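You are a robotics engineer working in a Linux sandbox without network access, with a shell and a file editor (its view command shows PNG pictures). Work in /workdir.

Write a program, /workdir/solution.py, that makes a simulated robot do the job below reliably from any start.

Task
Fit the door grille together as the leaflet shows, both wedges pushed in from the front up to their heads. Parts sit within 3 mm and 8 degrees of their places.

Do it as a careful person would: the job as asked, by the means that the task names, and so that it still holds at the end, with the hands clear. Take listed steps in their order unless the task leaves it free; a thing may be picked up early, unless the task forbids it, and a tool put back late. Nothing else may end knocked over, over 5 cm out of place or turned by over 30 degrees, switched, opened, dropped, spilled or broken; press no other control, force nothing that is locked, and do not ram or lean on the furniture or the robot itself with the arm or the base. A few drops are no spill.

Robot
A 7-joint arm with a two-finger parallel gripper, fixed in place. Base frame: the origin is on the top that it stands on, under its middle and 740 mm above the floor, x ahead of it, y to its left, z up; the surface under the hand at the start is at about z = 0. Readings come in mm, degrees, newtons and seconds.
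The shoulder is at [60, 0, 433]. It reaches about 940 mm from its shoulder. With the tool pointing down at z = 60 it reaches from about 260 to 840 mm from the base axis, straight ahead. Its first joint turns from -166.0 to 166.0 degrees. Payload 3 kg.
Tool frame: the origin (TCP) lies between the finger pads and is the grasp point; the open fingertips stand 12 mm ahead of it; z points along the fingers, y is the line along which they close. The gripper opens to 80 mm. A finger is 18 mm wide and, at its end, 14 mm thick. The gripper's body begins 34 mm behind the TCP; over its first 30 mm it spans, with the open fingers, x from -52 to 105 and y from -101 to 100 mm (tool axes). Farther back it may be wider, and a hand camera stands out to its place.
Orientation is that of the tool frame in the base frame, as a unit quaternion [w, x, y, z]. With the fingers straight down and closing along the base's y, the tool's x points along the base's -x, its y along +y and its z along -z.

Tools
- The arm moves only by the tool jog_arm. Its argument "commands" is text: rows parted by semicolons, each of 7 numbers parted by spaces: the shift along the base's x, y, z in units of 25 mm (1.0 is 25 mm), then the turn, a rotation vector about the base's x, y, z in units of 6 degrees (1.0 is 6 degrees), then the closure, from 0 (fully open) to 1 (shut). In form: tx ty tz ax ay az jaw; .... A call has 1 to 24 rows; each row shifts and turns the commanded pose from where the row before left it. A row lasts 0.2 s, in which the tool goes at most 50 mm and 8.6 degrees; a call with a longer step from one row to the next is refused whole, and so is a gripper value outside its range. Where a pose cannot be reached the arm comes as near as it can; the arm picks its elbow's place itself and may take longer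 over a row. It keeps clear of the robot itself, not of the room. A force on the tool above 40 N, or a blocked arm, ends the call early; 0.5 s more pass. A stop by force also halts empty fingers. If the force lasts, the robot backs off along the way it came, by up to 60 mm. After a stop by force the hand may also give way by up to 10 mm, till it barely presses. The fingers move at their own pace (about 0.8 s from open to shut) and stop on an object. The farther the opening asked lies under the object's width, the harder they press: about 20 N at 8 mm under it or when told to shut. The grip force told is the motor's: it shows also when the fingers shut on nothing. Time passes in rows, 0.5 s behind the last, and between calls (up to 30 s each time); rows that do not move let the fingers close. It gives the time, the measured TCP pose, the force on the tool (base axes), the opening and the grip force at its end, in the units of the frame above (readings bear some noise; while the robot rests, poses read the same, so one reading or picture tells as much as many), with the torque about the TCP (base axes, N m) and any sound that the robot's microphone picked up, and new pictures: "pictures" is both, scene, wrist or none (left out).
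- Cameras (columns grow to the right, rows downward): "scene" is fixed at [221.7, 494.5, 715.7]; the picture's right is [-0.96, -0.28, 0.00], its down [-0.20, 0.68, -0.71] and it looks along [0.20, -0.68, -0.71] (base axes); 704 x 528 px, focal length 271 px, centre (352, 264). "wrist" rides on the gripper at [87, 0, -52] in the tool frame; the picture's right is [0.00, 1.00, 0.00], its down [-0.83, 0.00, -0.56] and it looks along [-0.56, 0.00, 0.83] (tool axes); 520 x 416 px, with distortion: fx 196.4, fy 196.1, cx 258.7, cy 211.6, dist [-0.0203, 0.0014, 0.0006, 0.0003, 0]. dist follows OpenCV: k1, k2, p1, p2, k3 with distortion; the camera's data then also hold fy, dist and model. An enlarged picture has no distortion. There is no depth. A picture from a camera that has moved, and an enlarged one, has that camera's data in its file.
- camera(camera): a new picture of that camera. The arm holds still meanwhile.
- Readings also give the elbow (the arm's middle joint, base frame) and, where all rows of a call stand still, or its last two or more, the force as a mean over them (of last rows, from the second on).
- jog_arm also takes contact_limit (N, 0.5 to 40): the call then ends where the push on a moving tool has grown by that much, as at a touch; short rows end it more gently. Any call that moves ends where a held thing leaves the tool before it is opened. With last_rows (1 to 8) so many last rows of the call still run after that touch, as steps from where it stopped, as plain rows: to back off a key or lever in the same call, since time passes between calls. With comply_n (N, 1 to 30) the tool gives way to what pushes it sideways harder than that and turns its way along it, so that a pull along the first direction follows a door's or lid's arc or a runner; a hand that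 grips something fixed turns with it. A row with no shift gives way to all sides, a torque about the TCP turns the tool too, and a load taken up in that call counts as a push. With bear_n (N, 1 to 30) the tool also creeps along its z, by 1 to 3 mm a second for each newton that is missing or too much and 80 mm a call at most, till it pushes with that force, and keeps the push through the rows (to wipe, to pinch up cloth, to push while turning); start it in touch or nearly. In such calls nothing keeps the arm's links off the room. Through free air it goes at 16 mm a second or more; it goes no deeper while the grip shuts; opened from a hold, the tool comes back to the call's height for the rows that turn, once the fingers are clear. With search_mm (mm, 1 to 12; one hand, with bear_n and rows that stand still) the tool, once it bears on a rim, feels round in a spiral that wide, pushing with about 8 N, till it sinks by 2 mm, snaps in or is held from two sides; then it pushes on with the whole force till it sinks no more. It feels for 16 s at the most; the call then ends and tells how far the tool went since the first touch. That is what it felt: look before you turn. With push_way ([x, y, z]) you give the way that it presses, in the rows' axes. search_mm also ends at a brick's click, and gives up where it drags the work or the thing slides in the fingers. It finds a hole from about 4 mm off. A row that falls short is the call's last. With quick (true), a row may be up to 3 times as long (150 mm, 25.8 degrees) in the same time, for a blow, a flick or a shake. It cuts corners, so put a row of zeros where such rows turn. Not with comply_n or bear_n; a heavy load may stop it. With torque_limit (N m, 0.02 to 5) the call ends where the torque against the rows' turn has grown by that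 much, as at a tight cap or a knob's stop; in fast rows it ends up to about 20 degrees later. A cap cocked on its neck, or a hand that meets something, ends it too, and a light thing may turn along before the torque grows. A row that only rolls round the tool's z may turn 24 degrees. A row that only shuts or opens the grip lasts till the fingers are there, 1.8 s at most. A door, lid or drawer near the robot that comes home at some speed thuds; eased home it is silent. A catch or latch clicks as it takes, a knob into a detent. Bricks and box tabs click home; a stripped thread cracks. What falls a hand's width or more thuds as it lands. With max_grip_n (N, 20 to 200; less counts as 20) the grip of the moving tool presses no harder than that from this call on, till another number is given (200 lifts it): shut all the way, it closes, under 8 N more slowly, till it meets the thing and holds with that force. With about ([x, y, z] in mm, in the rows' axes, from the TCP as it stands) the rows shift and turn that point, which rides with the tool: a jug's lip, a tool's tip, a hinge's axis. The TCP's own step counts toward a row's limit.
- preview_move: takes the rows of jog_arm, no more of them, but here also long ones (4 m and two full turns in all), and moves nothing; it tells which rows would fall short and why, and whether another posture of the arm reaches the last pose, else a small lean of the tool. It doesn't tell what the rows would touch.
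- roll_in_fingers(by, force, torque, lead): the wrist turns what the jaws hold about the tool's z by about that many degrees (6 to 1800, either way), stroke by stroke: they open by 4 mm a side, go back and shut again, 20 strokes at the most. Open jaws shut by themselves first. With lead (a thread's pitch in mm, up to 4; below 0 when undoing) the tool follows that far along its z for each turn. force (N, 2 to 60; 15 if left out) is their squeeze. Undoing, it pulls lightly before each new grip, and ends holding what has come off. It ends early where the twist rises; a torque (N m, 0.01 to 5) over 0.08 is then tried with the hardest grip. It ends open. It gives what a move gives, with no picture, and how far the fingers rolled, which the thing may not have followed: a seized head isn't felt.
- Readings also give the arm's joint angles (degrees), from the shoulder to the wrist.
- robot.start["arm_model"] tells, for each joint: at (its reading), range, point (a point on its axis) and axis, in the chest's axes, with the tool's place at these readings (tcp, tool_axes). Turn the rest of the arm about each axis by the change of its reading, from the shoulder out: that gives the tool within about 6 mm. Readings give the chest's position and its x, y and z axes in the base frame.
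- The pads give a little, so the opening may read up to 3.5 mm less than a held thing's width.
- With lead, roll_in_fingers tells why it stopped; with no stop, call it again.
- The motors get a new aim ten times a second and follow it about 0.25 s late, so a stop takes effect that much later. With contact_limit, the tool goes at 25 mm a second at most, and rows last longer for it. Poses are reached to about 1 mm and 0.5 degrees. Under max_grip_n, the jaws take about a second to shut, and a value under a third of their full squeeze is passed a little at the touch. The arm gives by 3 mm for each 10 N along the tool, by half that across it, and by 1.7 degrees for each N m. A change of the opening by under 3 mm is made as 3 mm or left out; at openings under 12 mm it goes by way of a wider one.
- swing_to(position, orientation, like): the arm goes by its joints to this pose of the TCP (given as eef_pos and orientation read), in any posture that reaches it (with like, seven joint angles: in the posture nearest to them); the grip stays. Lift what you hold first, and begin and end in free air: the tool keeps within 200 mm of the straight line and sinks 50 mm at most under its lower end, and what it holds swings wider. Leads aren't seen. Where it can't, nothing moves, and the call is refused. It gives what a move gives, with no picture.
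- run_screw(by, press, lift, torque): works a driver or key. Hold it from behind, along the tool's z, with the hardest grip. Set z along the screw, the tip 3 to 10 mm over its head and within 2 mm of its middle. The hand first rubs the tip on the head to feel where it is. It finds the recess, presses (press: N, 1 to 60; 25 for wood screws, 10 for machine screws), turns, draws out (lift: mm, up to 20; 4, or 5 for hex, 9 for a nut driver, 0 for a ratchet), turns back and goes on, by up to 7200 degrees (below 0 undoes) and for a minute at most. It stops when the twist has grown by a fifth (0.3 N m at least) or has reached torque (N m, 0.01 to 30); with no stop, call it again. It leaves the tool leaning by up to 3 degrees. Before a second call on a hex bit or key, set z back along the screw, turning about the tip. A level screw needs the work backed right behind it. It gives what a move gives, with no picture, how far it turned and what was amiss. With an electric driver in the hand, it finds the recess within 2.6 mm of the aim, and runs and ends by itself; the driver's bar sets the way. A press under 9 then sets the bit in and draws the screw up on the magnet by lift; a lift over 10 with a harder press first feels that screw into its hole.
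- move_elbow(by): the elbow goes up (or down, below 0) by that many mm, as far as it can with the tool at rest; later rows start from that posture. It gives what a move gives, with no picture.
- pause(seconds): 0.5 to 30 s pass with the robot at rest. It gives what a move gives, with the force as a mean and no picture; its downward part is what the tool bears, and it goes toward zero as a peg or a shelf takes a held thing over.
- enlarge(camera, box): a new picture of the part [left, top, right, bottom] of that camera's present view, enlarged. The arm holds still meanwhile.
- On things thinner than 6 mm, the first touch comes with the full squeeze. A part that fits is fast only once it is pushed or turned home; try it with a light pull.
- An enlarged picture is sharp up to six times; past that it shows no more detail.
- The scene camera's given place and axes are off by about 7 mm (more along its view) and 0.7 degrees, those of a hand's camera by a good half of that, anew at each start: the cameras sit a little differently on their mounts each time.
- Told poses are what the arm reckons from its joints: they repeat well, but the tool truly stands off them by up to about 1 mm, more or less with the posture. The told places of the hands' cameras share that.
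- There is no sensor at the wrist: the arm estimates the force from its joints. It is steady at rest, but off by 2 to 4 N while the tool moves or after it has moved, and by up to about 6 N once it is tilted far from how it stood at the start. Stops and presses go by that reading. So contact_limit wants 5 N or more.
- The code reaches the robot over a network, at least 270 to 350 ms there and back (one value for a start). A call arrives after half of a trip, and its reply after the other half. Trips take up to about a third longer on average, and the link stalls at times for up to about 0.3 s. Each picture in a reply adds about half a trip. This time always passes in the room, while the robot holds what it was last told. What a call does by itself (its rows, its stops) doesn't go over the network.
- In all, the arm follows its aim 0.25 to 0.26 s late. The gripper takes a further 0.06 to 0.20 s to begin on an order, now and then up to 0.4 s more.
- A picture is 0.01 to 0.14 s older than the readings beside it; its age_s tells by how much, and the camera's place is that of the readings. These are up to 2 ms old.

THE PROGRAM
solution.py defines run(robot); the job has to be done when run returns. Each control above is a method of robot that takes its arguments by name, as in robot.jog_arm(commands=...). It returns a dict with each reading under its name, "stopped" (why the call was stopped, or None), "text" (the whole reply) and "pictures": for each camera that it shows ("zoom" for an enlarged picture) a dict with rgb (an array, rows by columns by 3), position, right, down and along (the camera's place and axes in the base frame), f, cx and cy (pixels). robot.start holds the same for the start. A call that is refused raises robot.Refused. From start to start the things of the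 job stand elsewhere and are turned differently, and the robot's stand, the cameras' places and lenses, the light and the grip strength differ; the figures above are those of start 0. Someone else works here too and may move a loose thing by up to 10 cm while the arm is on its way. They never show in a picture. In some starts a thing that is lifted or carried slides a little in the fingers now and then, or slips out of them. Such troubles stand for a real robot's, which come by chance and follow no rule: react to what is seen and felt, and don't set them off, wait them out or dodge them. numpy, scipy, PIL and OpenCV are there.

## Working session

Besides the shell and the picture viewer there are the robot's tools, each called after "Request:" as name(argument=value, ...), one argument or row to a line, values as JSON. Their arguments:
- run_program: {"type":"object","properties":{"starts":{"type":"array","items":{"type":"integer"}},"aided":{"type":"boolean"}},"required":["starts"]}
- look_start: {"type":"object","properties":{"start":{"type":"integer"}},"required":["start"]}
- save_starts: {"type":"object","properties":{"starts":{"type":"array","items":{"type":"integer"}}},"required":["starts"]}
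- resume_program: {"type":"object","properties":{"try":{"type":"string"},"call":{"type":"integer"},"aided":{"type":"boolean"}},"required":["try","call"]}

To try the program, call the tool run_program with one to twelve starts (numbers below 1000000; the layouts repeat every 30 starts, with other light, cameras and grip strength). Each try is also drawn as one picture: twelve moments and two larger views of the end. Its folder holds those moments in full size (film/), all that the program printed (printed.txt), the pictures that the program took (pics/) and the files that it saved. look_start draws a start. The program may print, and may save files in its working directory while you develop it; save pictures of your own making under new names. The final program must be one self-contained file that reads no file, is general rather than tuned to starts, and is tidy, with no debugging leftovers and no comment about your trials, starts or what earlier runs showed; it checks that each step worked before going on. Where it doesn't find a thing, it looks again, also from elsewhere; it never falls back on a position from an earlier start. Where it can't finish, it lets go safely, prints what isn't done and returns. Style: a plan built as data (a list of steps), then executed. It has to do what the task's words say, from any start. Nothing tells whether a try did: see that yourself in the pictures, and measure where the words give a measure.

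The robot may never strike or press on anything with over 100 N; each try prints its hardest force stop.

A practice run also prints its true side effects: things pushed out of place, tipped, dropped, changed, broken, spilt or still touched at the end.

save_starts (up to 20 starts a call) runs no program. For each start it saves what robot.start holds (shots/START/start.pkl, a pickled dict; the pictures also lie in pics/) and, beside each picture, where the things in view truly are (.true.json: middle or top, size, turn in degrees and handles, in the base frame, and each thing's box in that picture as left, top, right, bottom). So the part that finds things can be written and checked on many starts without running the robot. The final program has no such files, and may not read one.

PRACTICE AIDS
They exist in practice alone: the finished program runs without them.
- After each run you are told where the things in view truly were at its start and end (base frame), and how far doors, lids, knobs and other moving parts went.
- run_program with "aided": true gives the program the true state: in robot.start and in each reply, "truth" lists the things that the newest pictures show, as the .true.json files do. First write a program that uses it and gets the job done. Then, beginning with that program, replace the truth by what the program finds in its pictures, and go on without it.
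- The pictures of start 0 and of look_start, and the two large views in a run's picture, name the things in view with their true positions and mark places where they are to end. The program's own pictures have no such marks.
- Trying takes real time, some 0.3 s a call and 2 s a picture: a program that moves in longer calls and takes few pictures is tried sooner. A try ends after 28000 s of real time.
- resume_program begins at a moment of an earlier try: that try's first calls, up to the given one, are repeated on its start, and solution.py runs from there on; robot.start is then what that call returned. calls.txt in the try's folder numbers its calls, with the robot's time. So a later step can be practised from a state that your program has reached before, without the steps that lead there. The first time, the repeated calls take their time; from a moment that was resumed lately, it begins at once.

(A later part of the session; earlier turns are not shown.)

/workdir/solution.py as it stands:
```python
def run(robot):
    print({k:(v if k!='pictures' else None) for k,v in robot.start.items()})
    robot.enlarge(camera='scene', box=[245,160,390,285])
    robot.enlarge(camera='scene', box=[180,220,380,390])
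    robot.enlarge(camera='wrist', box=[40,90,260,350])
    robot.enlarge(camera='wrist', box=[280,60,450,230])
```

View /workdir/pics/m1.png

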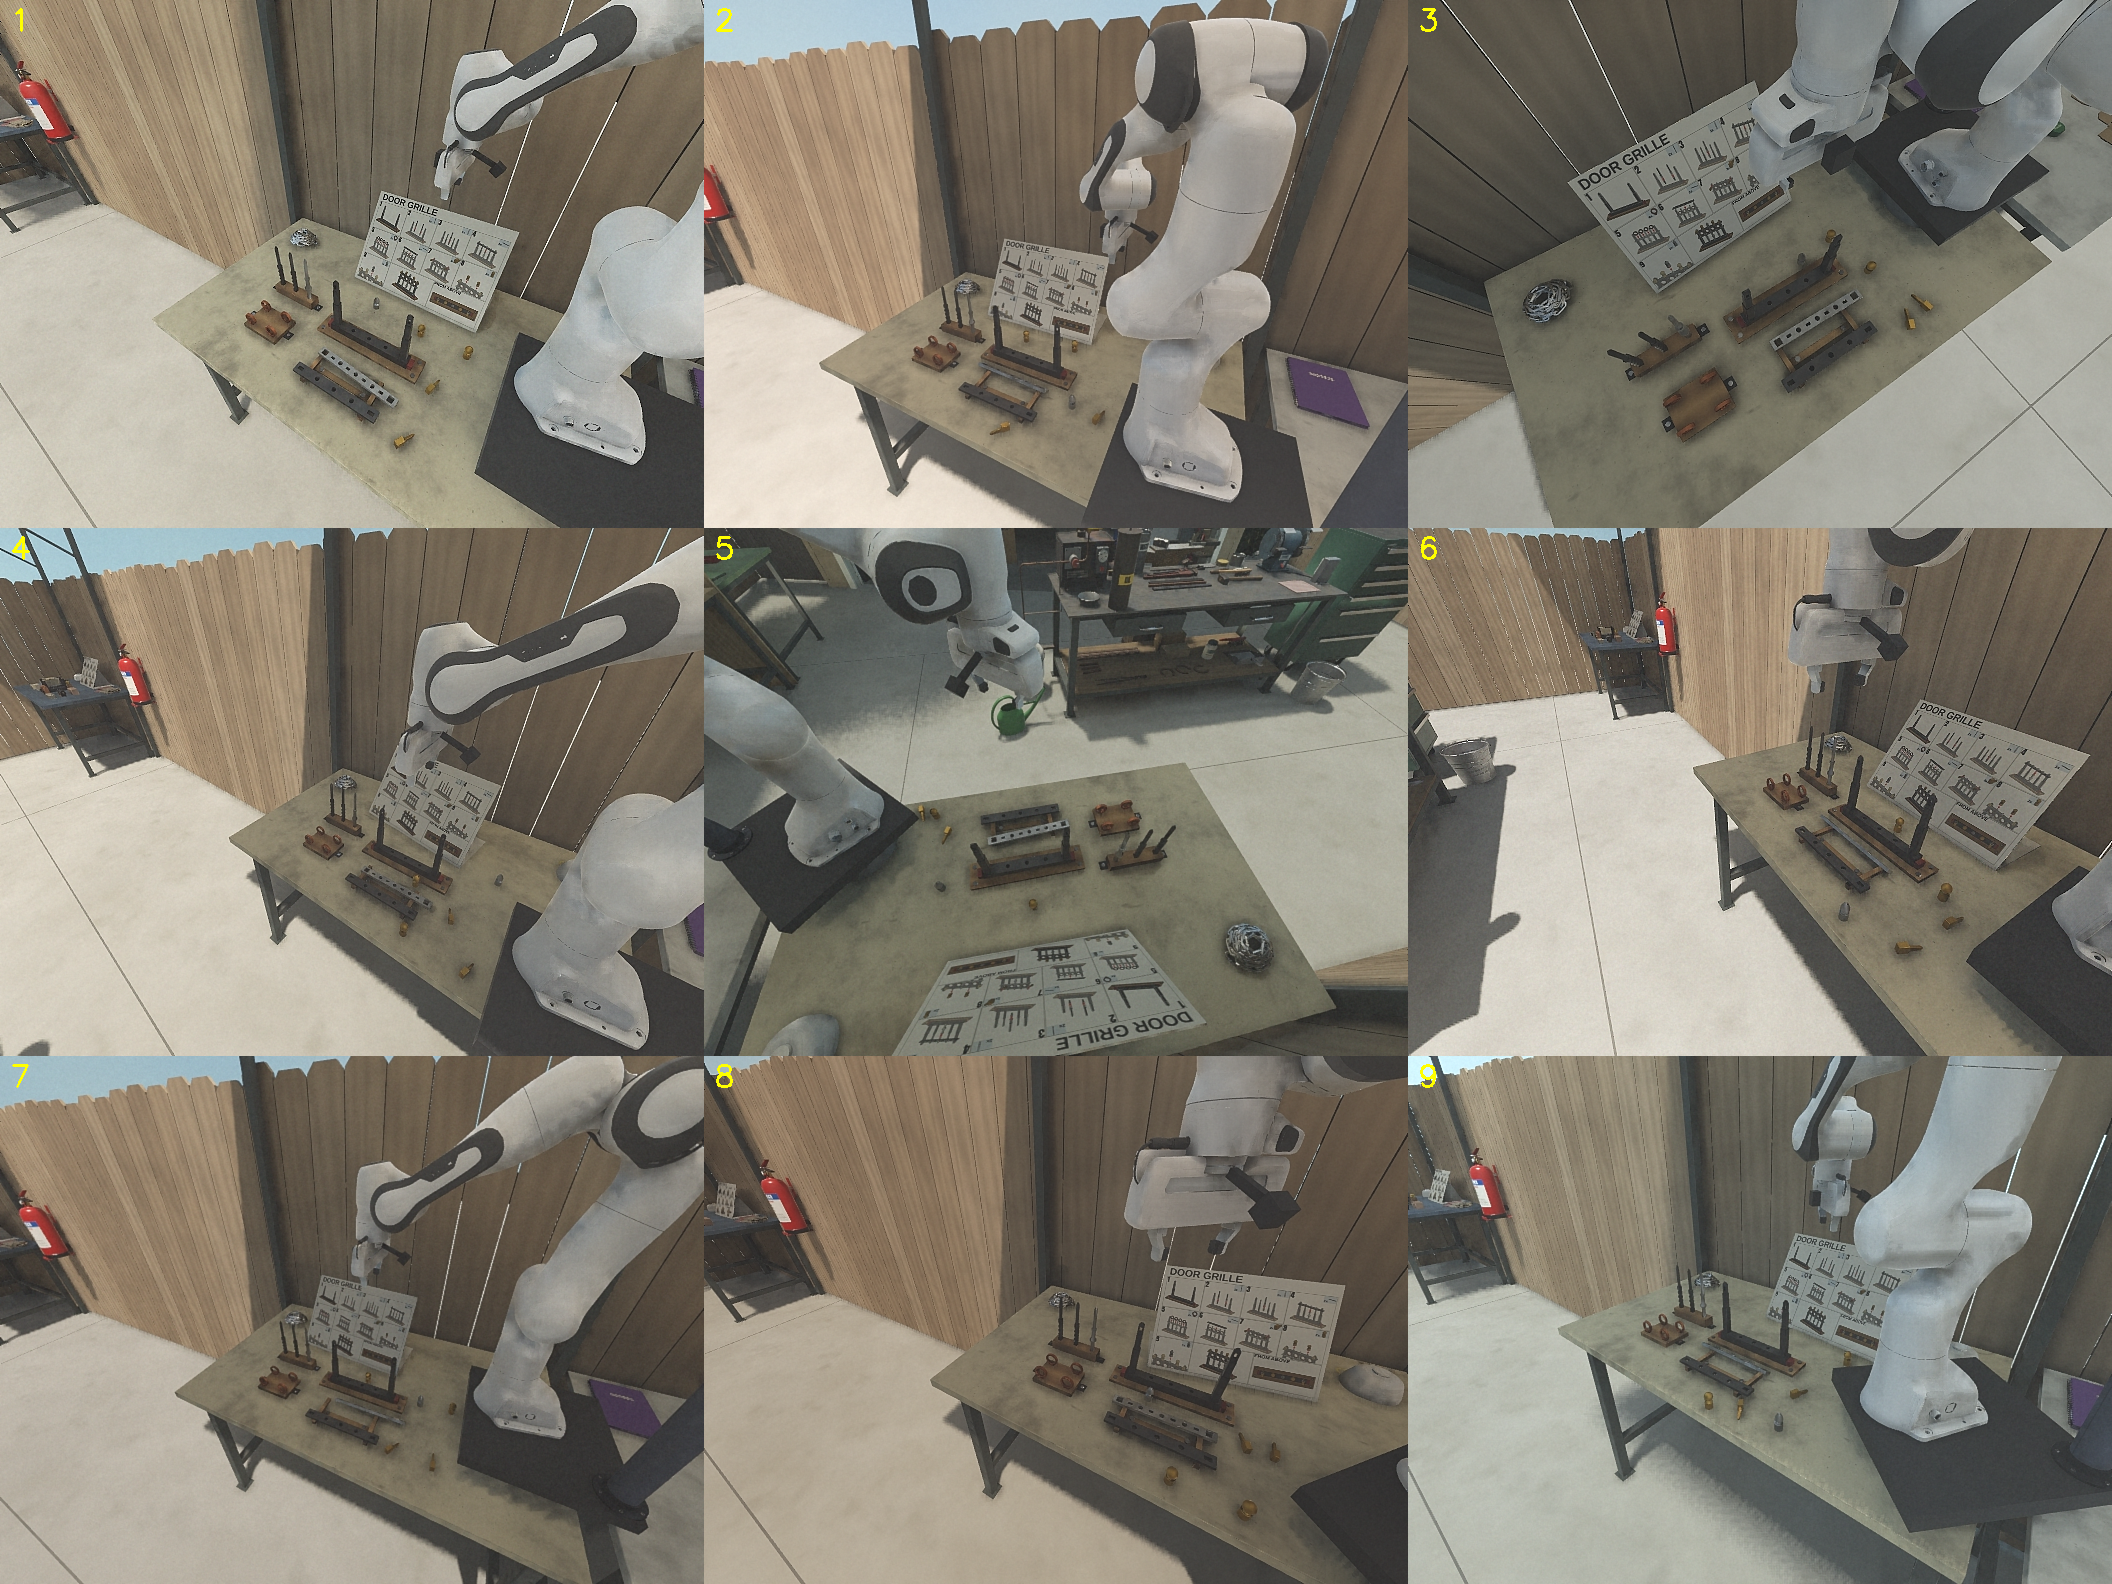

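View /workdir/pics/m2.png

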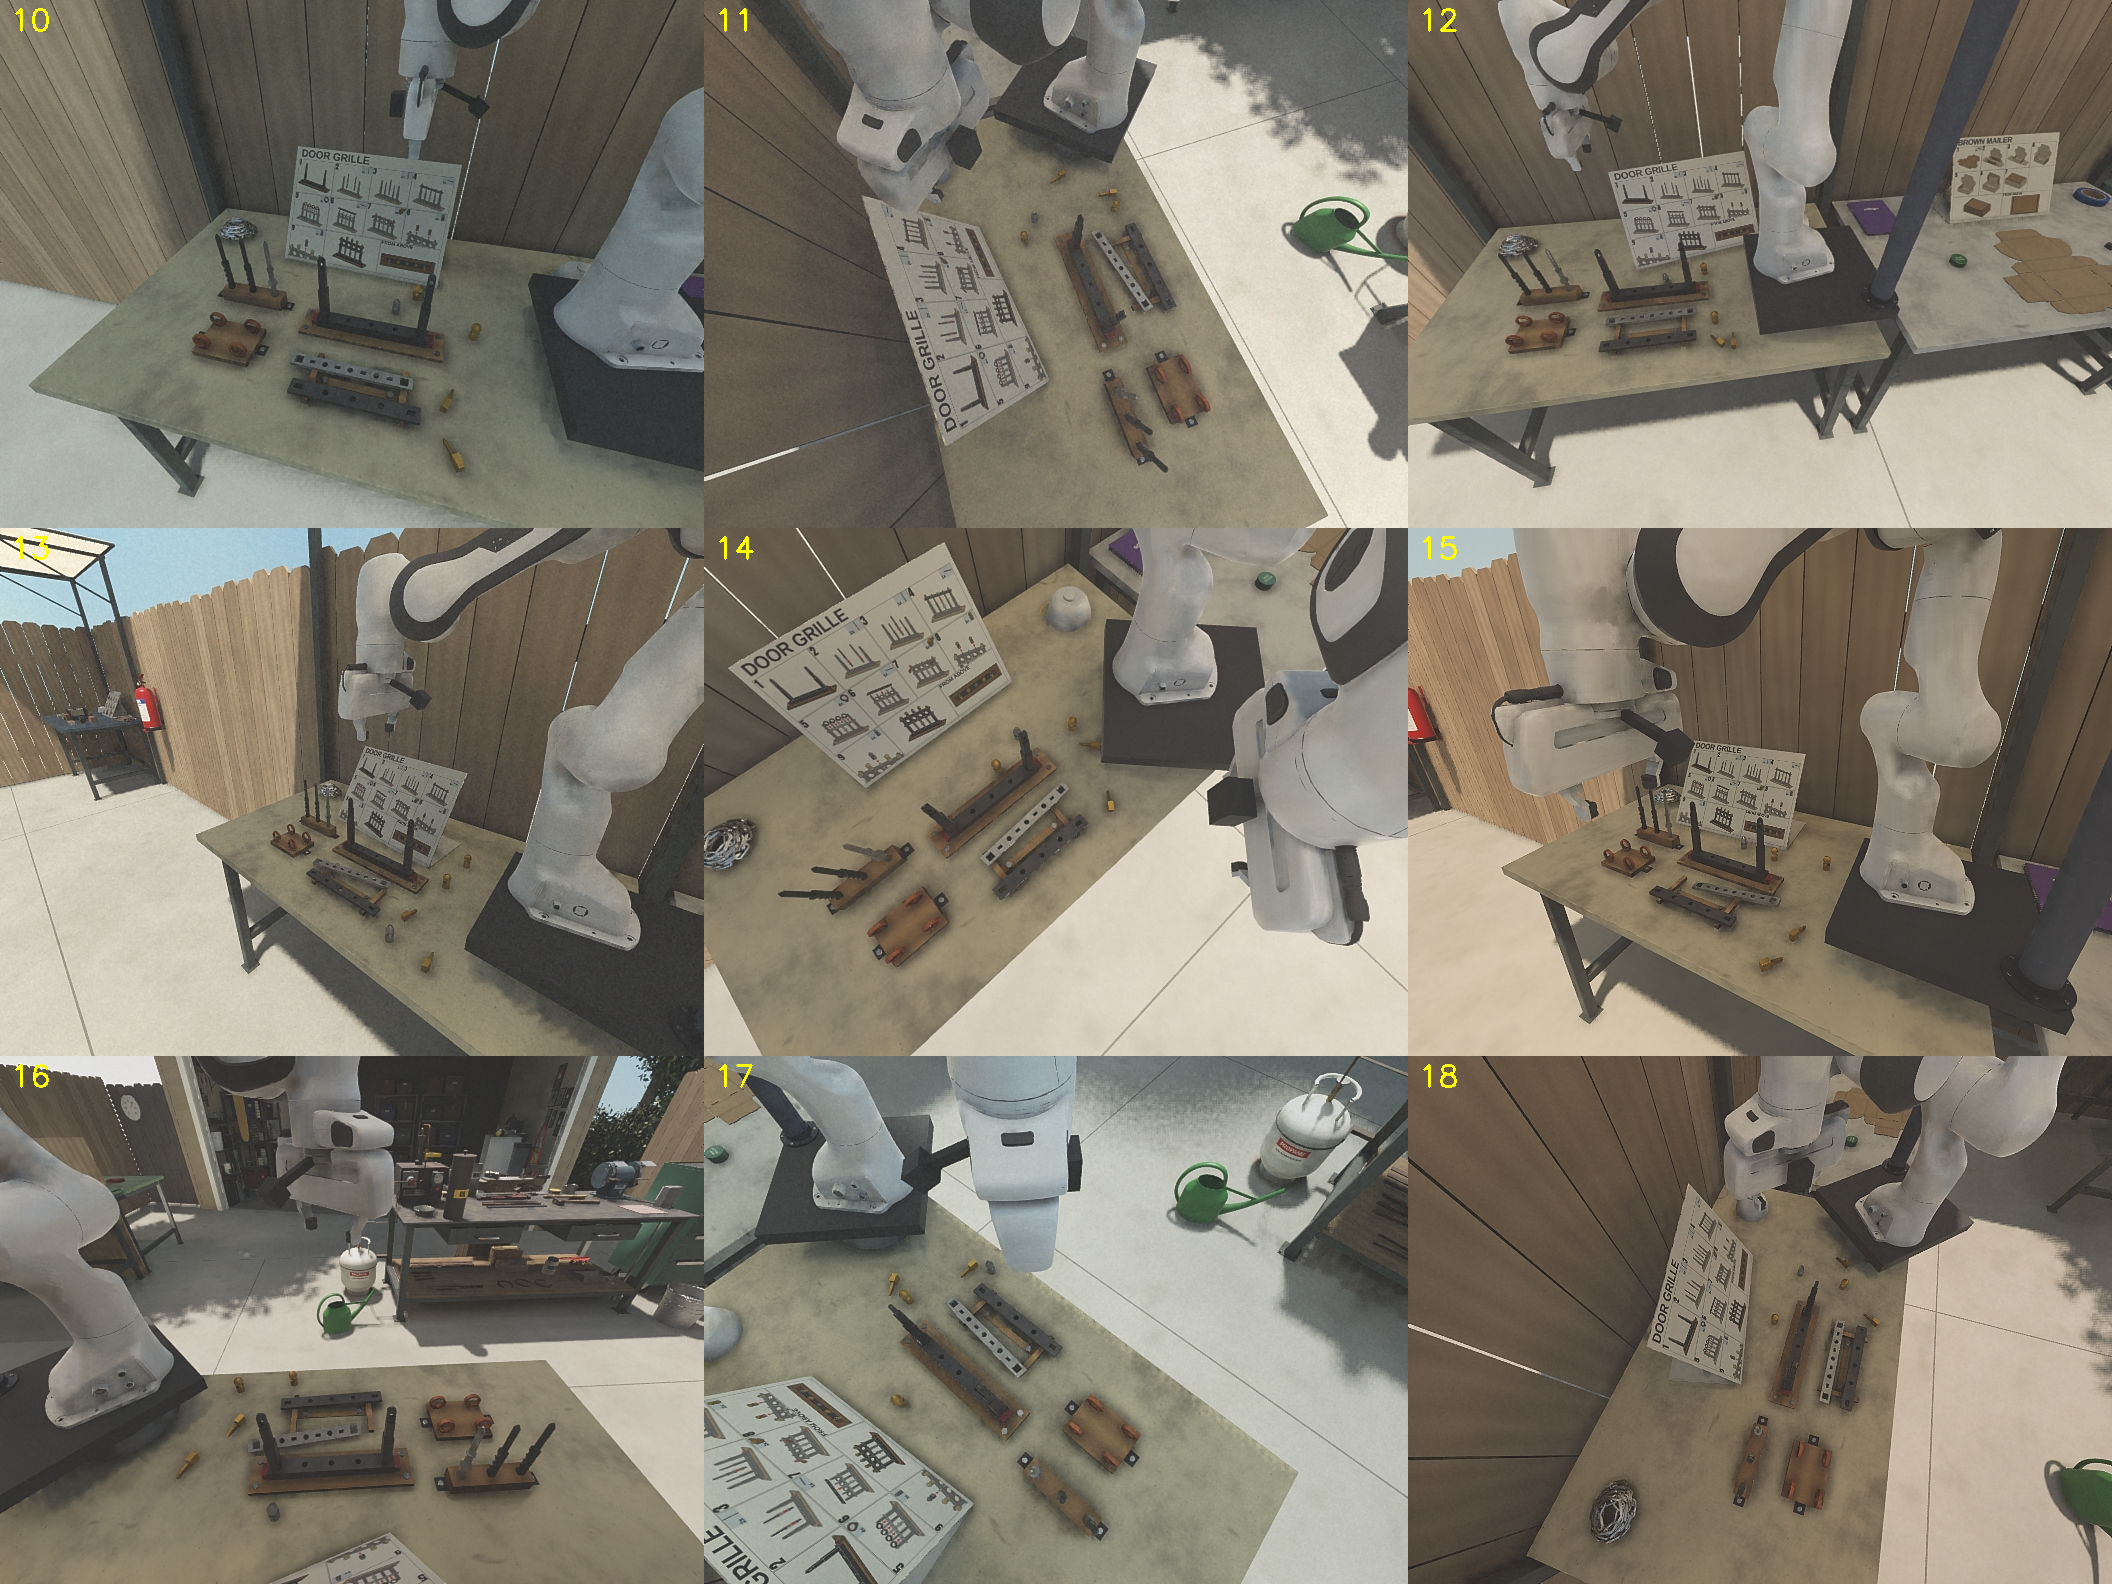

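```bash
cd /workdir; cat > lib0.py <<'EOF'
import numpy as np, math
from scipy.spatial.transform import Rotation as Rot
def qR(q): return Rot.from_quat([q[1],q[2],q[3],q[0]]).as_matrix()
def Rq(R):
    q=Rot.from_matrix(R).as_quat(); return [float(q[3]),float(q[0]),float(q[1]),float(q[2])]
def rz(a): return Rot.from_euler('z',a,degrees=True).as_matrix()
def ry(a): return Rot.from_euler('y',a,degrees=True).as_matrix()
def rx(a): return Rot.from_euler('x',a,degrees=True).as_matrix()
DOWN=np.diag([-1.,1,-1])
class A:
    def __init__(s,robot):
        s.r=robot; s.last=robot.start; s.p=np.array(s.last['eef_pos'],float); s.R=qR(s.last['orientation']); s.jaw=0
    def go(s,p,R=None,jaw=None,step=40,astep=8,**kw):
        p=np.array(p,float); R=s.R if R is None else R
        if jaw is not None: s.jaw=jaw
        d=p-s.p; w=Rot.from_matrix(R@s.R.T).as_rotvec(degrees=True)
        n=max(1,math.ceil(np.linalg.norm(d)/step),math.ceil(np.linalg.norm(w)/astep))
        row=' '.join(f'{v:.5f}' for v in [*(d/n/25),*(w/n/6),s.jaw])
        while n>0:
            k=min(n,24); n-=k
            s.last=s.r.jog_arm(commands=';'.join([row]*k),**kw)
            if s.last['stopped']: break
        s.p=p; s.R=R
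        print(np.round(p,1), s.last['text'].replace('\n',' | '))
        return s.last
EOF
cat lib0.py > solution.py; cat >> solution.py <<'EOF'
def run(robot):
    a=A(robot)
    for bx in ([255,172,315,217],[312,178,378,228],[252,205,315,252],[310,210,376,260],[250,235,320,280],[305,240,372,285]):
        robot.enlarge(camera='scene',box=bx)
    a.go([570,0,395],rz(-90)@DOWN)
    a.go([570,-40,300],rz(-90)@ry(-20)@DOWN,pictures='both')
    for r in range(3):
        for c in range(3):
            robot.enlarge(camera='wrist',box=[100+c*105,60+r*80,100+c*105+115,60+r*80+92])
EOF
```

```text
(no output)
```

Request:
run_program(
  starts=[0],
)

```text
start 0: the program ran to its end; ended at 13 s after 17 calls; force stops 0; side effects: none; picture: runs/003_start0/film.png
truly, at the start (base frame, mm): twisted picket middle [815.0, 10.0, 95.0], turned 180.0 degrees; ball finial middle [476.0, -41.0, 21.0], turned 157.0 degrees; beaded picket middle [705.0, 10.0, 95.0], turned -180.0 degrees; bud finial middle [239.0, 275.0, 22.0], turned -32.0 degrees; twisted picket middle [760.0, 10.0, 95.0], turned 180.0 degrees; ball finial middle [270.0, 67.0, 21.0], turned 71.0 degrees; copper ring middle [790.0, 170.0, 29.0], turned 180.0 degrees; copper ring middle [790.0, 110.0, 29.0], turned 180.0 degrees; copper ring middle [710.0, 170.0, 29.0], turned 180.0 degrees; copper ring middle [710.0, 110.0, 29.0], turned 180.0 degrees; slotted rail middle [449.0, 153.0, 16.0], turned 179.0 degrees; cap rail middle [470.0, 207.0, 16.0], turned 180.0 degrees; brass wedge middle [301.0, 255.0, 10.0], turned 179.0 degrees; brass wedge middle [190.0, 153.0, 10.0], turned -168.0 degrees; leaflet middle [570.0, -242.0, 133.0], turned 179.0 degrees
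truly, at the end (base frame, mm): twisted picket middle [815.0, 10.0, 95.0], turned 180.0 degrees; ball finial middle [476.0, -41.0, 21.0], turned 157.0 degrees; beaded picket middle [705.0, 10.0, 95.0], turned -180.0 degrees; bud finial middle [239.0, 275.0, 22.0], turned -32.0 degrees; twisted picket middle [760.0, 10.0, 95.0], turned 180.0 degrees; ball finial middle [270.0, 67.0, 21.0], turned 71.0 degrees; copper ring middle [790.0, 170.0, 29.0], turned 180.0 degrees; copper ring middle [790.0, 110.0, 29.0], turned 180.0 degrees; copper ring middle [710.0, 170.0, 29.0], turned 180.0 degrees; copper ring middle [710.0, 110.0, 29.0], turned 180.0 degrees; slotted rail middle [449.0, 153.0, 16.0], turned 179.0 degrees; cap rail middle [470.0, 207.0, 16.0], turned 180.0 degrees; brass wedge middle [301.0, 255.0, 10.0], turned 179.0 degrees; brass wedge middle [190.0, 153.0, 10.0], turned -168.0 degrees; leaflet middle [570.0, -242.0, 133.0], turned 179.0 degrees
[570.   0. 395.] time_s: 6.4 | eef_pos: [570.0, -1.0, 394.9] | orientation: [0.001, 0.708, 0.706, -0.002] | ft_force: [-0.7, -1.0, 2.2] | moment: [0.05, -0.11, 0.04] | grip_width: 80.0 | grip_force: 0.0 | joint angles: [-20.7, -4.3, 20.4, 128.9, 1.5, 55.2, 88.9] | elbow: [120.0, 7.9, 754.1] | joints allow a turn about the tool's z of: [30.0, -290.0] | chest position: [-0.0, -0.1, 433.2] | chest axes: [[1.0, 0.0, 0.0], [0.0, 1.0, 0.0], [0.0, 0.0, 1.0]]
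[570. -40. 300.] time_s: 7.8 | eef_pos: [569.2, -40.4, 300.0] | orientation: [0.123, 0.695, 0.698, -0.12] | ft_force: [0.0, 0.1, 1.8] | moment: [0.19, 0.1, -0.01] | grip_width: 80.0 | grip_force: 0.1 | joint angles: [-20.0, 5.7, 20.1, 133.3, -31.3, 45.5, 112.8] | elbow: [171.9, -11.0, 739.8] | joints allow a turn about the tool's z of: [0.0, -320.0] | chest position: [-0.0, -0.1, 433.2] | chest axes: [[1.0, 0.0, 0.0], [0.0, 1.0, 0.0], [0.0, 0.0, 1.0]]
```

```bash
cd /workdir; ls runs/003_start0/pics; cat > tile.py <<'EOF'
import sys,cv2,numpy as np
out=sys.argv[1]; nc=int(sys.argv[2]); fs=sys.argv[3:]
ims=[cv2.imread(f) for f in fs]
H=max(i.shape[0] for i in ims); W=max(i.shape[1] for i in ims)
T=[]
for f,i in zip(fs,ims):
    t=np.zeros((H,W,3),np.uint8); t[:i.shape[0],:i.shape[1]]=i
    cv2.putText(t,f.split('/')[-1][:-4],(5,18),0,0.55,(0,255,255),1); T.append(t)
while len(T)%nc: T.append(np.zeros((H,W,3),np.uint8))
cv2.imwrite(out,np.vstack([np.hstack(T[i:i+nc]) for i in range(0,len(T),nc)]))
EOF
python3 tile.py pics/t.png 2 runs/003_start0/pics/00[1-6]_zoom.png
```

```text
000_scene.json
000_scene.png
000_wrist.json
000_wrist.png
001_zoom.json
001_zoom.png
002_zoom.json
002_zoom.png
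003_zoom.json
003_zoom.png
004_zoom.json
004_zoom.png
005_zoom.json
005_zoom.png
006_zoom.json
006_zoom.png
009_scene.json
009_scene.png
009_wrist.json
009_wrist.png
010_zoom.json
010_zoom.png
011_zoom.json
011_zoom.png
012_zoom.json
012_zoom.png
013_zoom.json
013_zoom.png
014_zoom.json
014_zoom.png
015_zoom.json
015_zoom.png
016_zoom.json
016_zoom.png
017_zoom.json
017_zoom.png
018_zoom.json
018_zoom.png
```

View /workdir/pics/t.png

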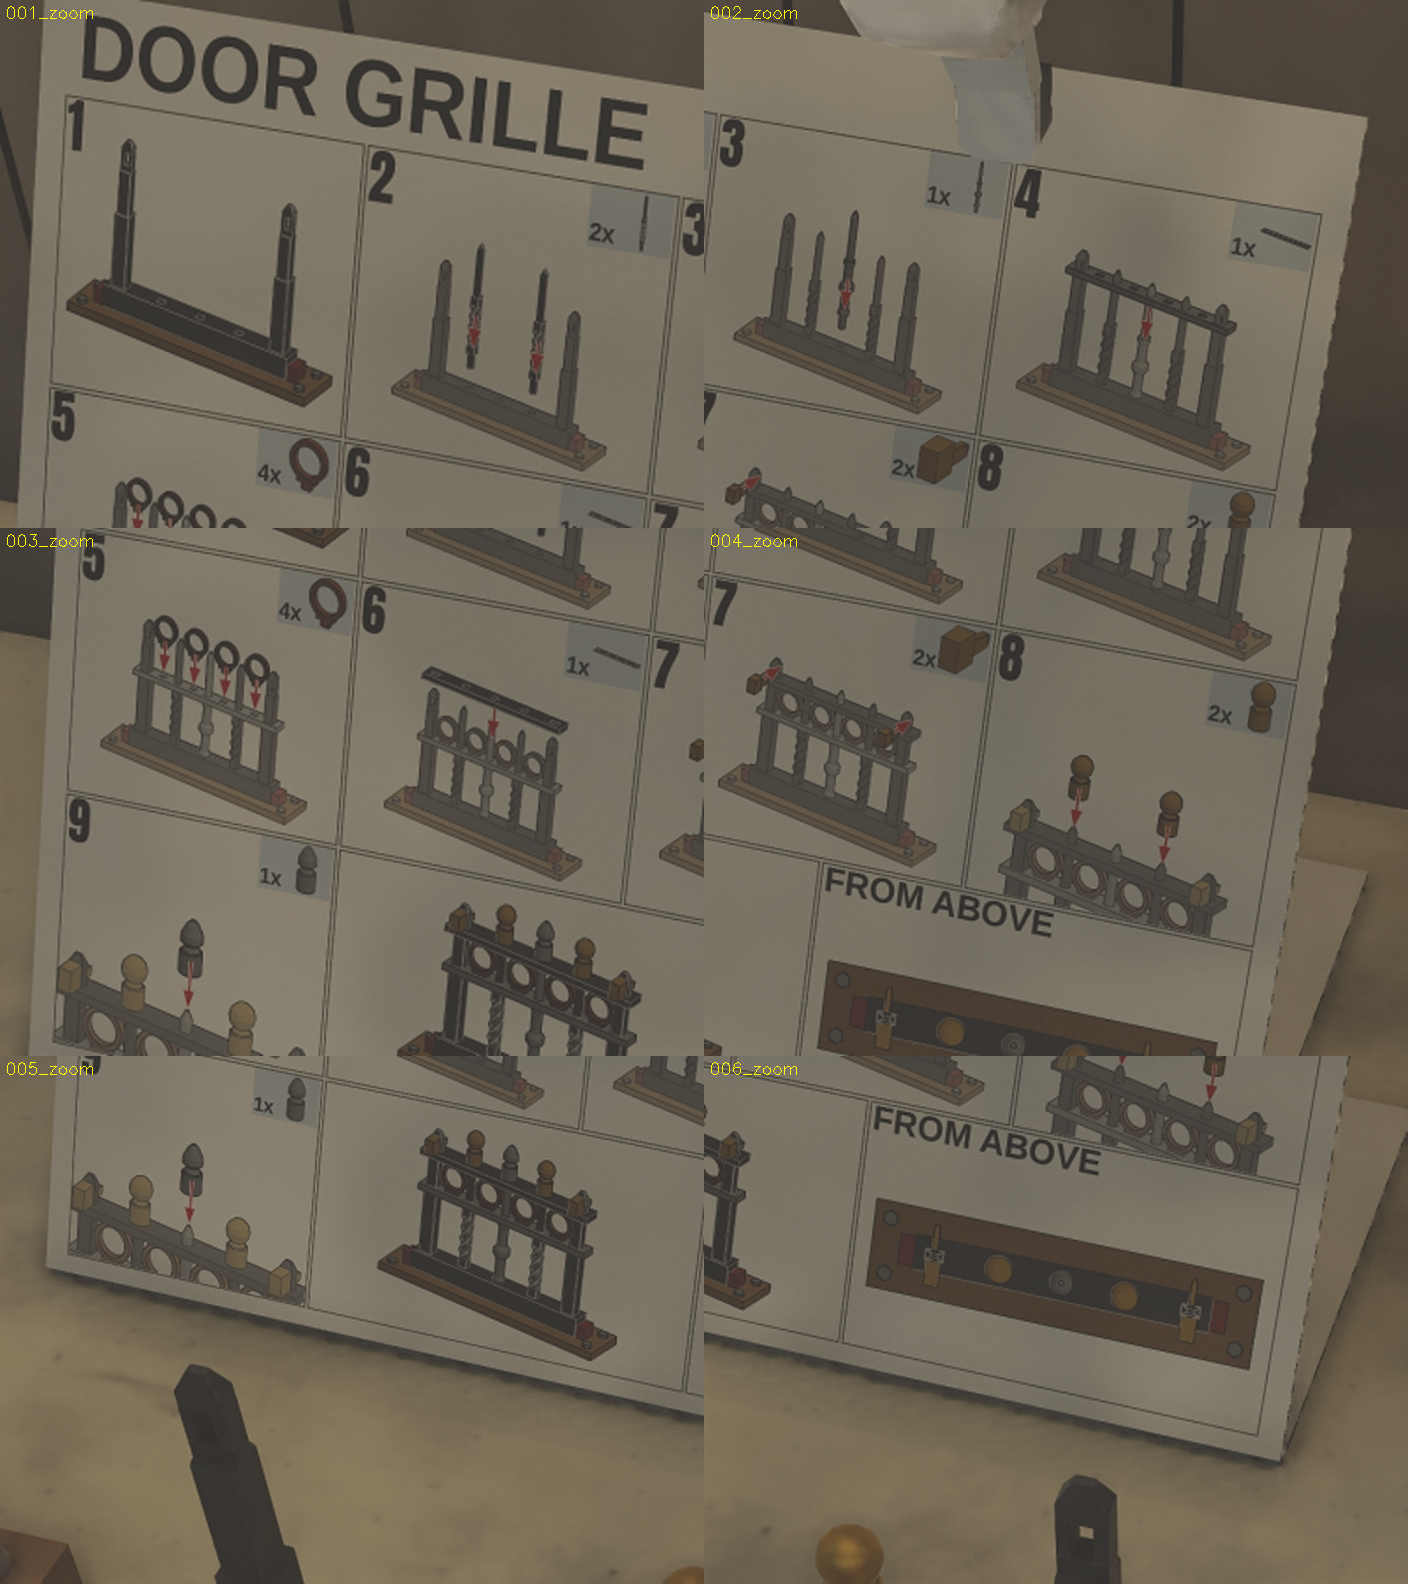

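```bash
cd /workdir; python3 tile.py pics/t.png 3 runs/003_start0/pics/01[0-8]_zoom.png runs/003_start0/pics/009_wrist.png runs/003_start0/pics/009_scene.png; cat runs/003_start0/pics/010_zoom.json runs/003_start0/pics/009_wrist.json
```

```text
{"position": [569.0, 58.4, 320.1], "right": [1.0, 0.006, 0.0038], "down": [0.0005, -0.5889, 0.8083], "along": [0.0071, -0.8082, -0.5889], "f": 853.0, "cx": 709.0, "cy": 677.3, "age_s": 0.027}{"position": [569.3, 58.4, 320.0], "right": [1.0, 0.0052, 0.0036], "down": [0.0002, -0.5887, 0.8084], "along": [0.0064, -0.8084, -0.5887], "f": 196.4, "cx": 258.7, "cy": 211.6, "fy": 196.1, "dist": [-0.0203, 0.0014, 0.0006, 0.0003, 0], "model": "radial", "age_s": 0.03}
```

View /workdir/pics/t.png

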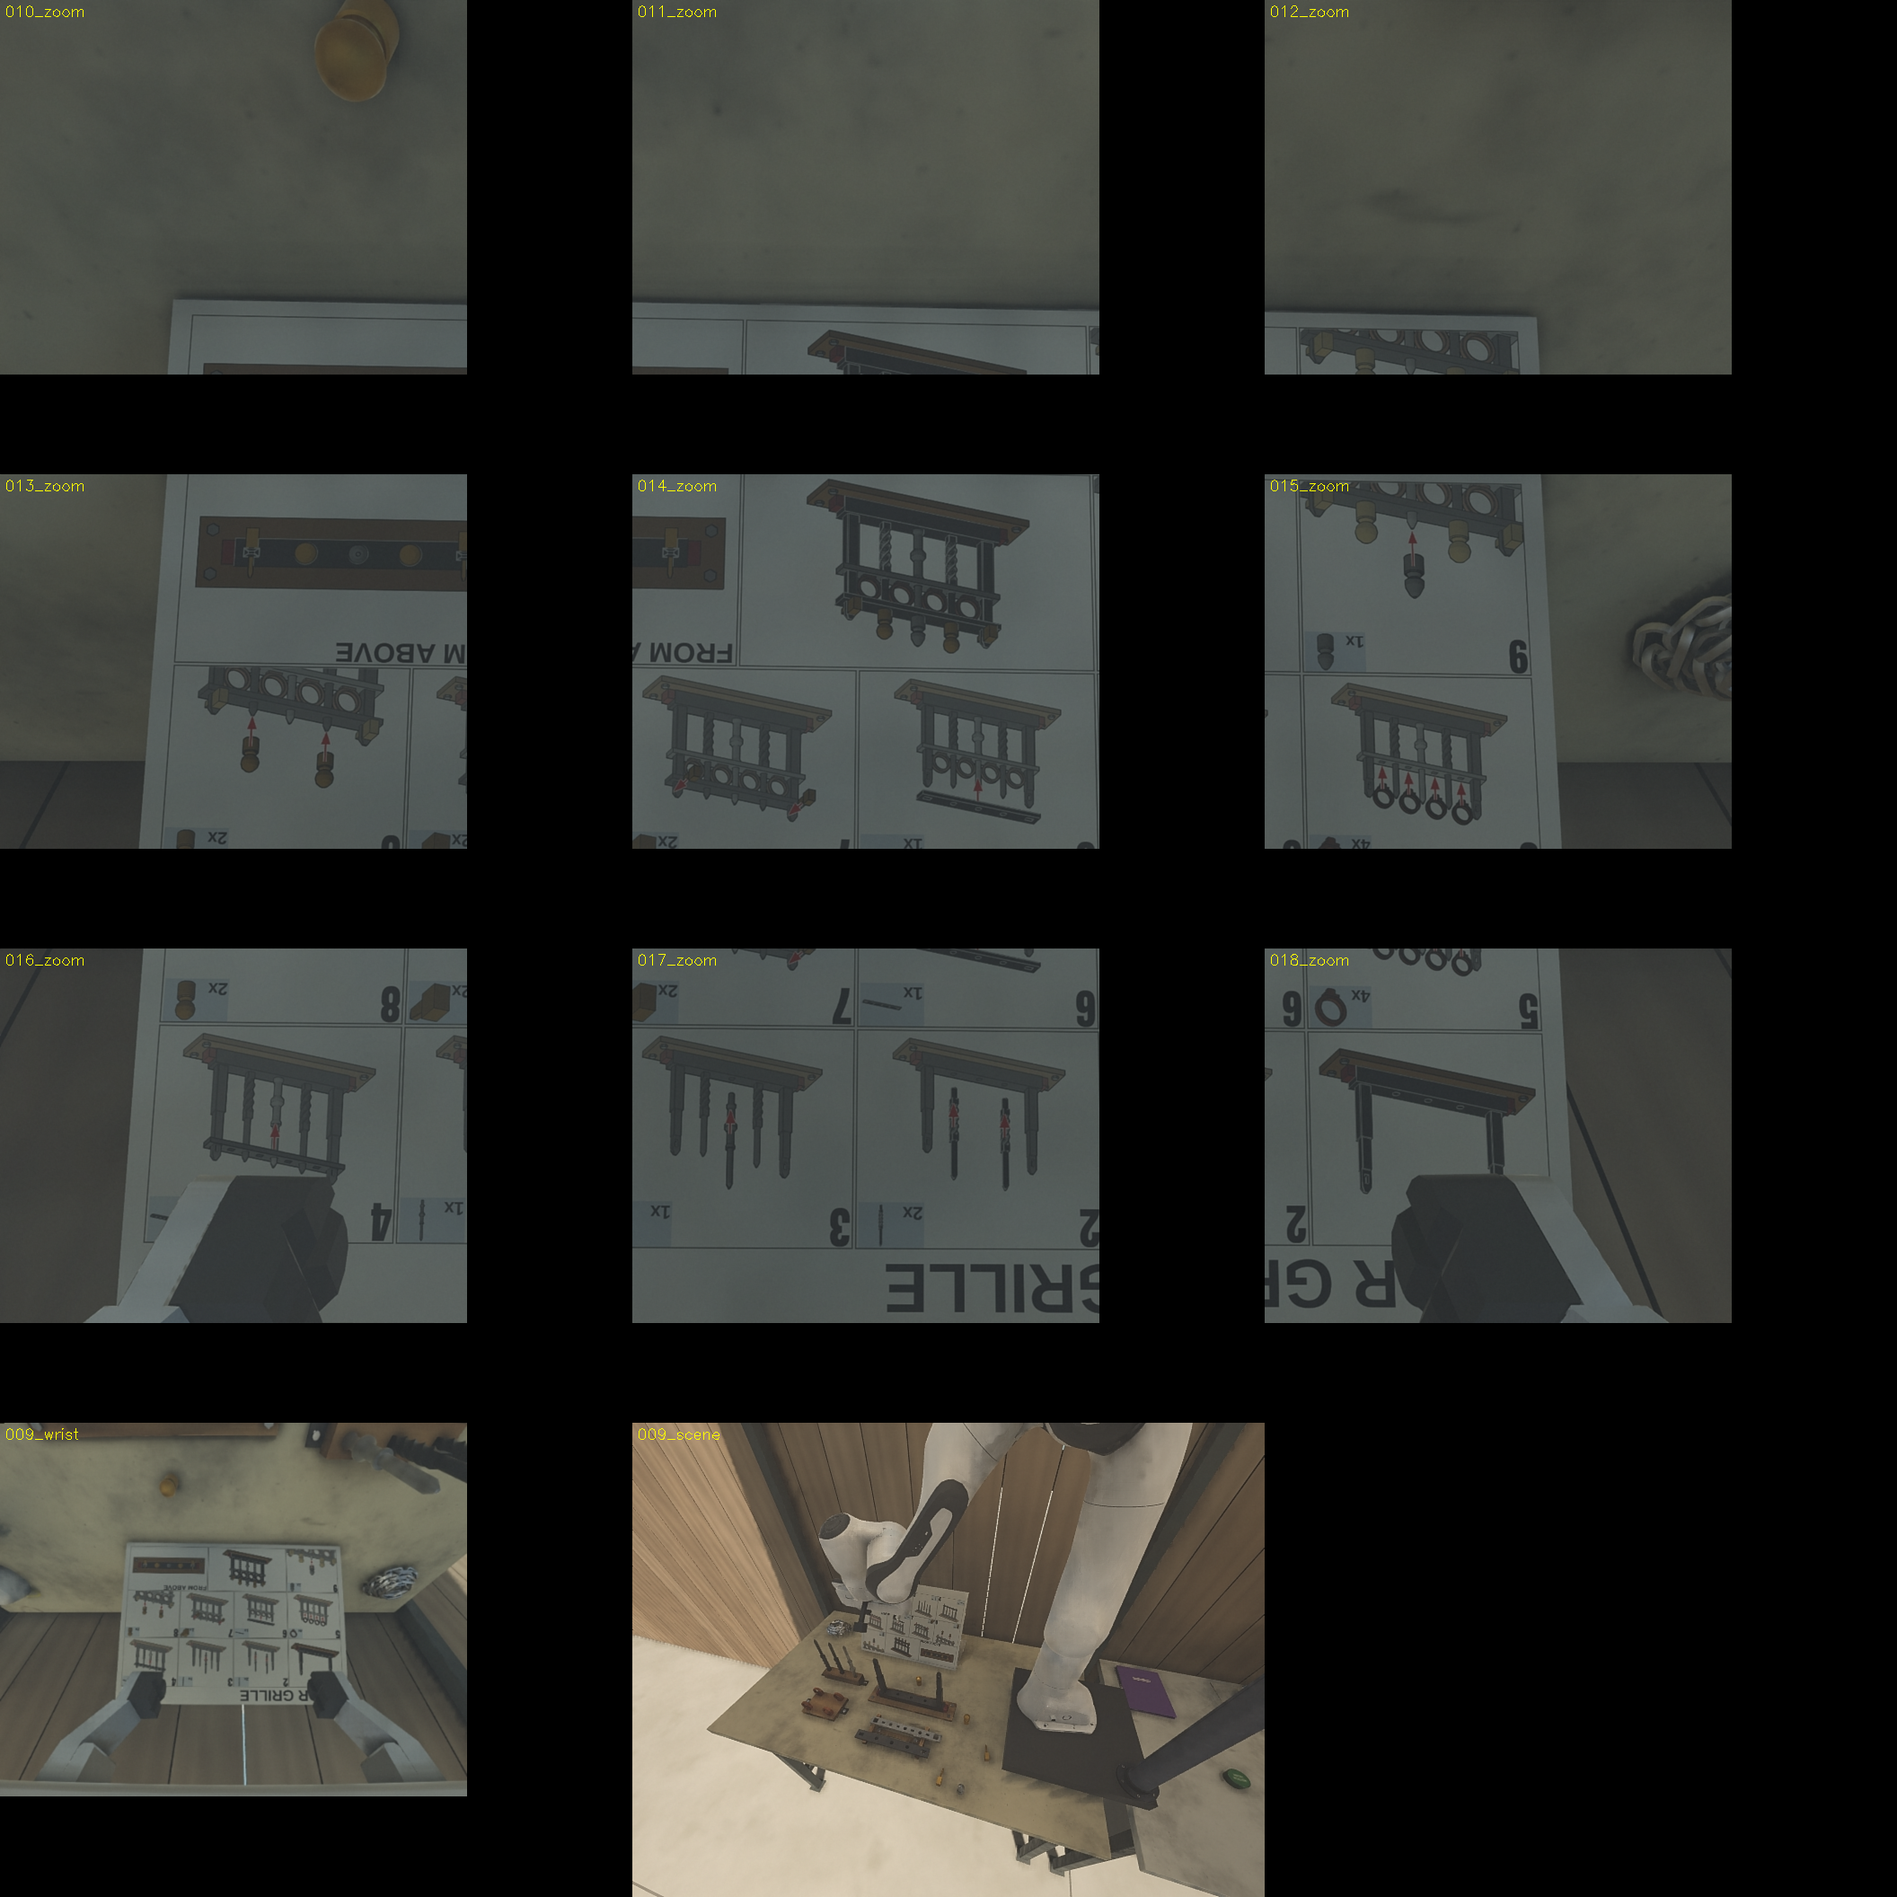

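```bash
cd /workdir; cat >> lib0.py <<'EOF'
CAMP=np.array([87.,0,-52]); CAMR=np.array([[0,1,0],[-0.8257,0,-0.5641],[-0.5641,0,0.8257]])
def zoom(a,pt,size,cam='wrist'):
    pt=np.array(pt,float)
    if cam=='wrist':
        R=qR(a.last['orientation']); c=np.array(a.last['eef_pos'])+R@CAMP; q=CAMR@R.T@(pt-c); f,cx,cy,W,H=196.4,258.7,211.6,520,416
    else:
        P=a.r.start['pictures']['scene']; q=np.array([P['right'],P['down'],P['along']])@(pt-P['position']); f,cx,cy,W,H=P['f'],P['cx'],P['cy'],704,528
    u,v=f*q[0]/q[2]+cx,f*q[1]/q[2]+cy; h=f*size/q[2]/2
    hv=h*H/W
    box=[max(0,u-h),max(0,v-hv),min(W,u+h),min(H,v+hv)]
    return a.r.enlarge(camera=cam,box=[int(round(b)) for b in box])
def aim(pt,dist,az,tilt=0):
    R=rz(az)@ry(-tilt)@DOWN
    al=R@CAMR[2]
    return np.array(pt,float)-al*dist-R@CAMP,R
EOF
cat lib0.py > solution.py; cat >> solution.py <<'EOF'
def run(robot):
    a=A(robot)
    def at(p,R):
        a.go(p,R,pictures='none'); a.last=robot.pause(seconds=0.5); robot.camera(camera='wrist')
    at([470,140,300],DOWN)
    at([560,140,260],DOWN)
    at([560,140,260],rz(-90)@DOWN)
    at([470,200,200],rz(-90)@ry(-15)@DOWN)
    for x in (370,570):
        for z in (170,110,30): zoom(a,[x,60,z],110)
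    zoom(a,[470,60,30],120)
    at([760,200,200],rz(-90)@ry(-10)@DOWN)
    for x in (705,760):
        for z in (150,100,50): zoom(a,[x,10,z],110)
    at([750,220,110],rz(-90)@DOWN)
    zoom(a,[710,170,29],90); zoom(a,[750,140,29],200)
    at([460,140,250],rz(-90)@DOWN)
    for x in (380,470,560): zoom(a,[x,180,20],130)
EOF
```

```text
(no output)
```

Request:
run_program(
  starts=[0],
)

```text
start 0: the program ran to its end; ended at 39 s after 39 calls; force stops 0; side effects: none; picture: runs/004_start0/film.png
truly, at the start (base frame, mm): twisted picket middle [815.0, 10.0, 95.0], turned 180.0 degrees; ball finial middle [476.0, -41.0, 21.0], turned 157.0 degrees; beaded picket middle [705.0, 10.0, 95.0], turned -180.0 degrees; bud finial middle [239.0, 275.0, 22.0], turned -32.0 degrees; twisted picket middle [760.0, 10.0, 95.0], turned 180.0 degrees; ball finial middle [270.0, 67.0, 21.0], turned 71.0 degrees; copper ring middle [790.0, 170.0, 29.0], turned 180.0 degrees; copper ring middle [790.0, 110.0, 29.0], turned 180.0 degrees; copper ring middle [710.0, 170.0, 29.0], turned 180.0 degrees; copper ring middle [710.0, 110.0, 29.0], turned 180.0 degrees; slotted rail middle [449.0, 153.0, 16.0], turned 179.0 degrees; cap rail middle [470.0, 207.0, 16.0], turned 180.0 degrees; brass wedge middle [301.0, 255.0, 10.0], turned 179.0 degrees; brass wedge middle [190.0, 153.0, 10.0], turned -168.0 degrees; leaflet middle [570.0, -242.0, 133.0], turned 179.0 degrees
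truly, at the end (base frame, mm): twisted picket middle [815.0, 10.0, 95.0], turned 180.0 degrees; ball finial middle [476.0, -41.0, 21.0], turned 157.0 degrees; beaded picket middle [705.0, 10.0, 95.0], turned -180.0 degrees; bud finial middle [239.0, 275.0, 22.0], turned -32.0 degrees; twisted picket middle [760.0, 10.0, 95.0], turned 180.0 degrees; ball finial middle [270.0, 67.0, 21.0], turned 71.0 degrees; copper ring middle [790.0, 170.0, 29.0], turned 180.0 degrees; copper ring middle [790.0, 110.0, 29.0], turned 180.0 degrees; copper ring middle [710.0, 170.0, 29.0], turned 180.0 degrees; copper ring middle [710.0, 110.0, 29.0], turned 180.0 degrees; slotted rail middle [449.0, 153.0, 16.0], turned 179.0 degrees; cap rail middle [470.0, 207.0, 16.0], turned 180.0 degrees; brass wedge middle [301.0, 255.0, 10.0], turned 179.0 degrees; brass wedge middle [190.0, 153.0, 10.0], turned -168.0 degrees; leaflet middle [570.0, -242.0, 133.0], turned 179.0 degrees
, 36.3, 19.7] | elbow: [199.2, 20.1, 728.0] | joints allow a turn about the tool's z of: [100.0, -260.0] | chest position: [-0.0, -0.1, 433.2] | chest axes: [[1.0, 0.0, 0.0], [0.0, 1.0, 0.0], [0.0, 0.0, 1.0]]
[560. 140. 260.] time_s: 10.6 | eef_pos: [560.3, 140.1, 260.6] | orientation: [0.0, 0.707, 0.707, 0.0] | ft_force: [0.5, 0.2, 0.2] | moment: [0.0, 0.04, -0.05] | grip_width: 80.0 | grip_force: 0.2 | joint angles: [8.3, 10.5, 7.2, 133.5, -2.3, 36.0, 107.3] | elbow: [194.9, 29.9, 728.9] | joints allow a turn about the tool's z of: [10.0, -350.0] | chest position: [-0.0, -0.1, 433.2] | chest axes: [[1.0, 0.0, 0.0], [0.0, 1.0, 0.0], [0.0, 0.0, 1.0]]
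[470. 200. 200.] time_s: 14.4 | eef_pos: [470.4, 199.8, 200.1] | orientation: [0.093, 0.701, 0.701, -0.092] | ft_force: [0.7, -1.3, 0.9] | moment: [0.16, 0.09, -0.07] | grip_width: 80.0 | grip_force: 0.1 | joint angles: [80.5, 20.2, -48.8, 140.8, 4.2, 33.7, 118.7] | elbow: [148.0, 147.0, 711.0] | joints allow a turn about the tool's z of: [40.0, -350.0] | chest position: [-0.0, -0.1, 433.2] | chest axes: [[1.0, 0.0, 0.0], [0.0, 1.0, 0.0], [0.0, 0.0, 1.0]]
[760. 200. 200.] time_s: 22.7 | eef_pos: [760.0, 200.2, 200.1] | orientation: [0.06, 0.703, 0.706, -0.062] | ft_force: [-1.0, -0.2, 0.4] | moment: [0.03, -0.05, -0.07] | grip_width: 80.0 | grip_force: 0.2 | joint angles: [42.9, 56.4, -35.5, 76.4, 23.2, 59.0, 97.2] | elbow: [313.1, 169.9, 551.8] | joints allow a turn about the tool's z of: [30.0, -330.0] | chest position: [-0.0, -0.1, 433.2] | chest axes: [[1.0, 0.0, 0.0], [0.0, 1.0, 0.0], [0.0, 0.0, 1.0]]
[750. 220. 110.] time_s: 29.3 | eef_pos: [750.3, 221.2, 110.1] | orientation: [0.0, 0.706, 0.708, -0.001] | ft_force: [-0.2, -0.9, 1.6] | moment: [0.12, 0.0, -0.04] | grip_width: 80.0 | grip_force: 0.1 | joint angles: [37.8, 61.5, -26.6, 77.4, 31.6, 48.5, 92.0] | elbow: [330.1, 162.0, 518.9] | joints allow a turn about the tool's z of: [30.0, -340.0] | chest position: [-0.0, -0.1, 433.2] | chest axes: [[1.0, -0.0001, 0.0], [0.0001, 1.0, 0.0], [0.0, 0.0, 1.0]]
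[460. 140. 250.] time_s: 34.9 | eef_pos: [458.9, 140.1, 249.9] | orientation: [0.001, 0.707, 0.708, 0.001] | ft_force: [1.3, 0.7, 1.6] | moment: [0.04, 0.15, -0.01] | grip_width: 80.0 | grip_force: 0.1 | joint angles: [70.2, -2.3, -51.5, 152.1, -3.8, 29.2, 112.0] | elbow: [134.0, 13.8, 750.9] | joints allow a turn about the tool's z of: [0.0, -360.0] | chest position: [-0.0, -0.1, 433.2] | chest axes: [[1.0, 0.0, 0.0], [0.0, 1.0, 0.0], [0.0, 0.0, 1.0]]
```

```bash
cd /workdir; ls runs/004_start0/pics/*.png | xargs -n1 basename | tr '\n' ' '; F=$(ls runs/004_start0/pics/*.png | tail -n +3); python3 tile.py pics/t.png 4 $(echo $F | cut -d' ' -f1-12); python3 tile.py pics/t2.png 4 $(echo $F | cut -d' ' -f13-28)
```

```text
000_scene.png 000_wrist.png 003_wrist.png 007_wrist.png 011_wrist.png 015_wrist.png 016_zoom.png 017_zoom.png 018_zoom.png 019_zoom.png 020_zoom.png 021_zoom.png 022_zoom.png 026_wrist.png 027_zoom.png 028_zoom.png 029_zoom.png 030_zoom.png 031_zoom.png 032_zoom.png 036_wrist.png 037_zoom.png 038_zoom.png 042_wrist.png 043_zoom.png 044_zoom.png 045_zoom.png 
```

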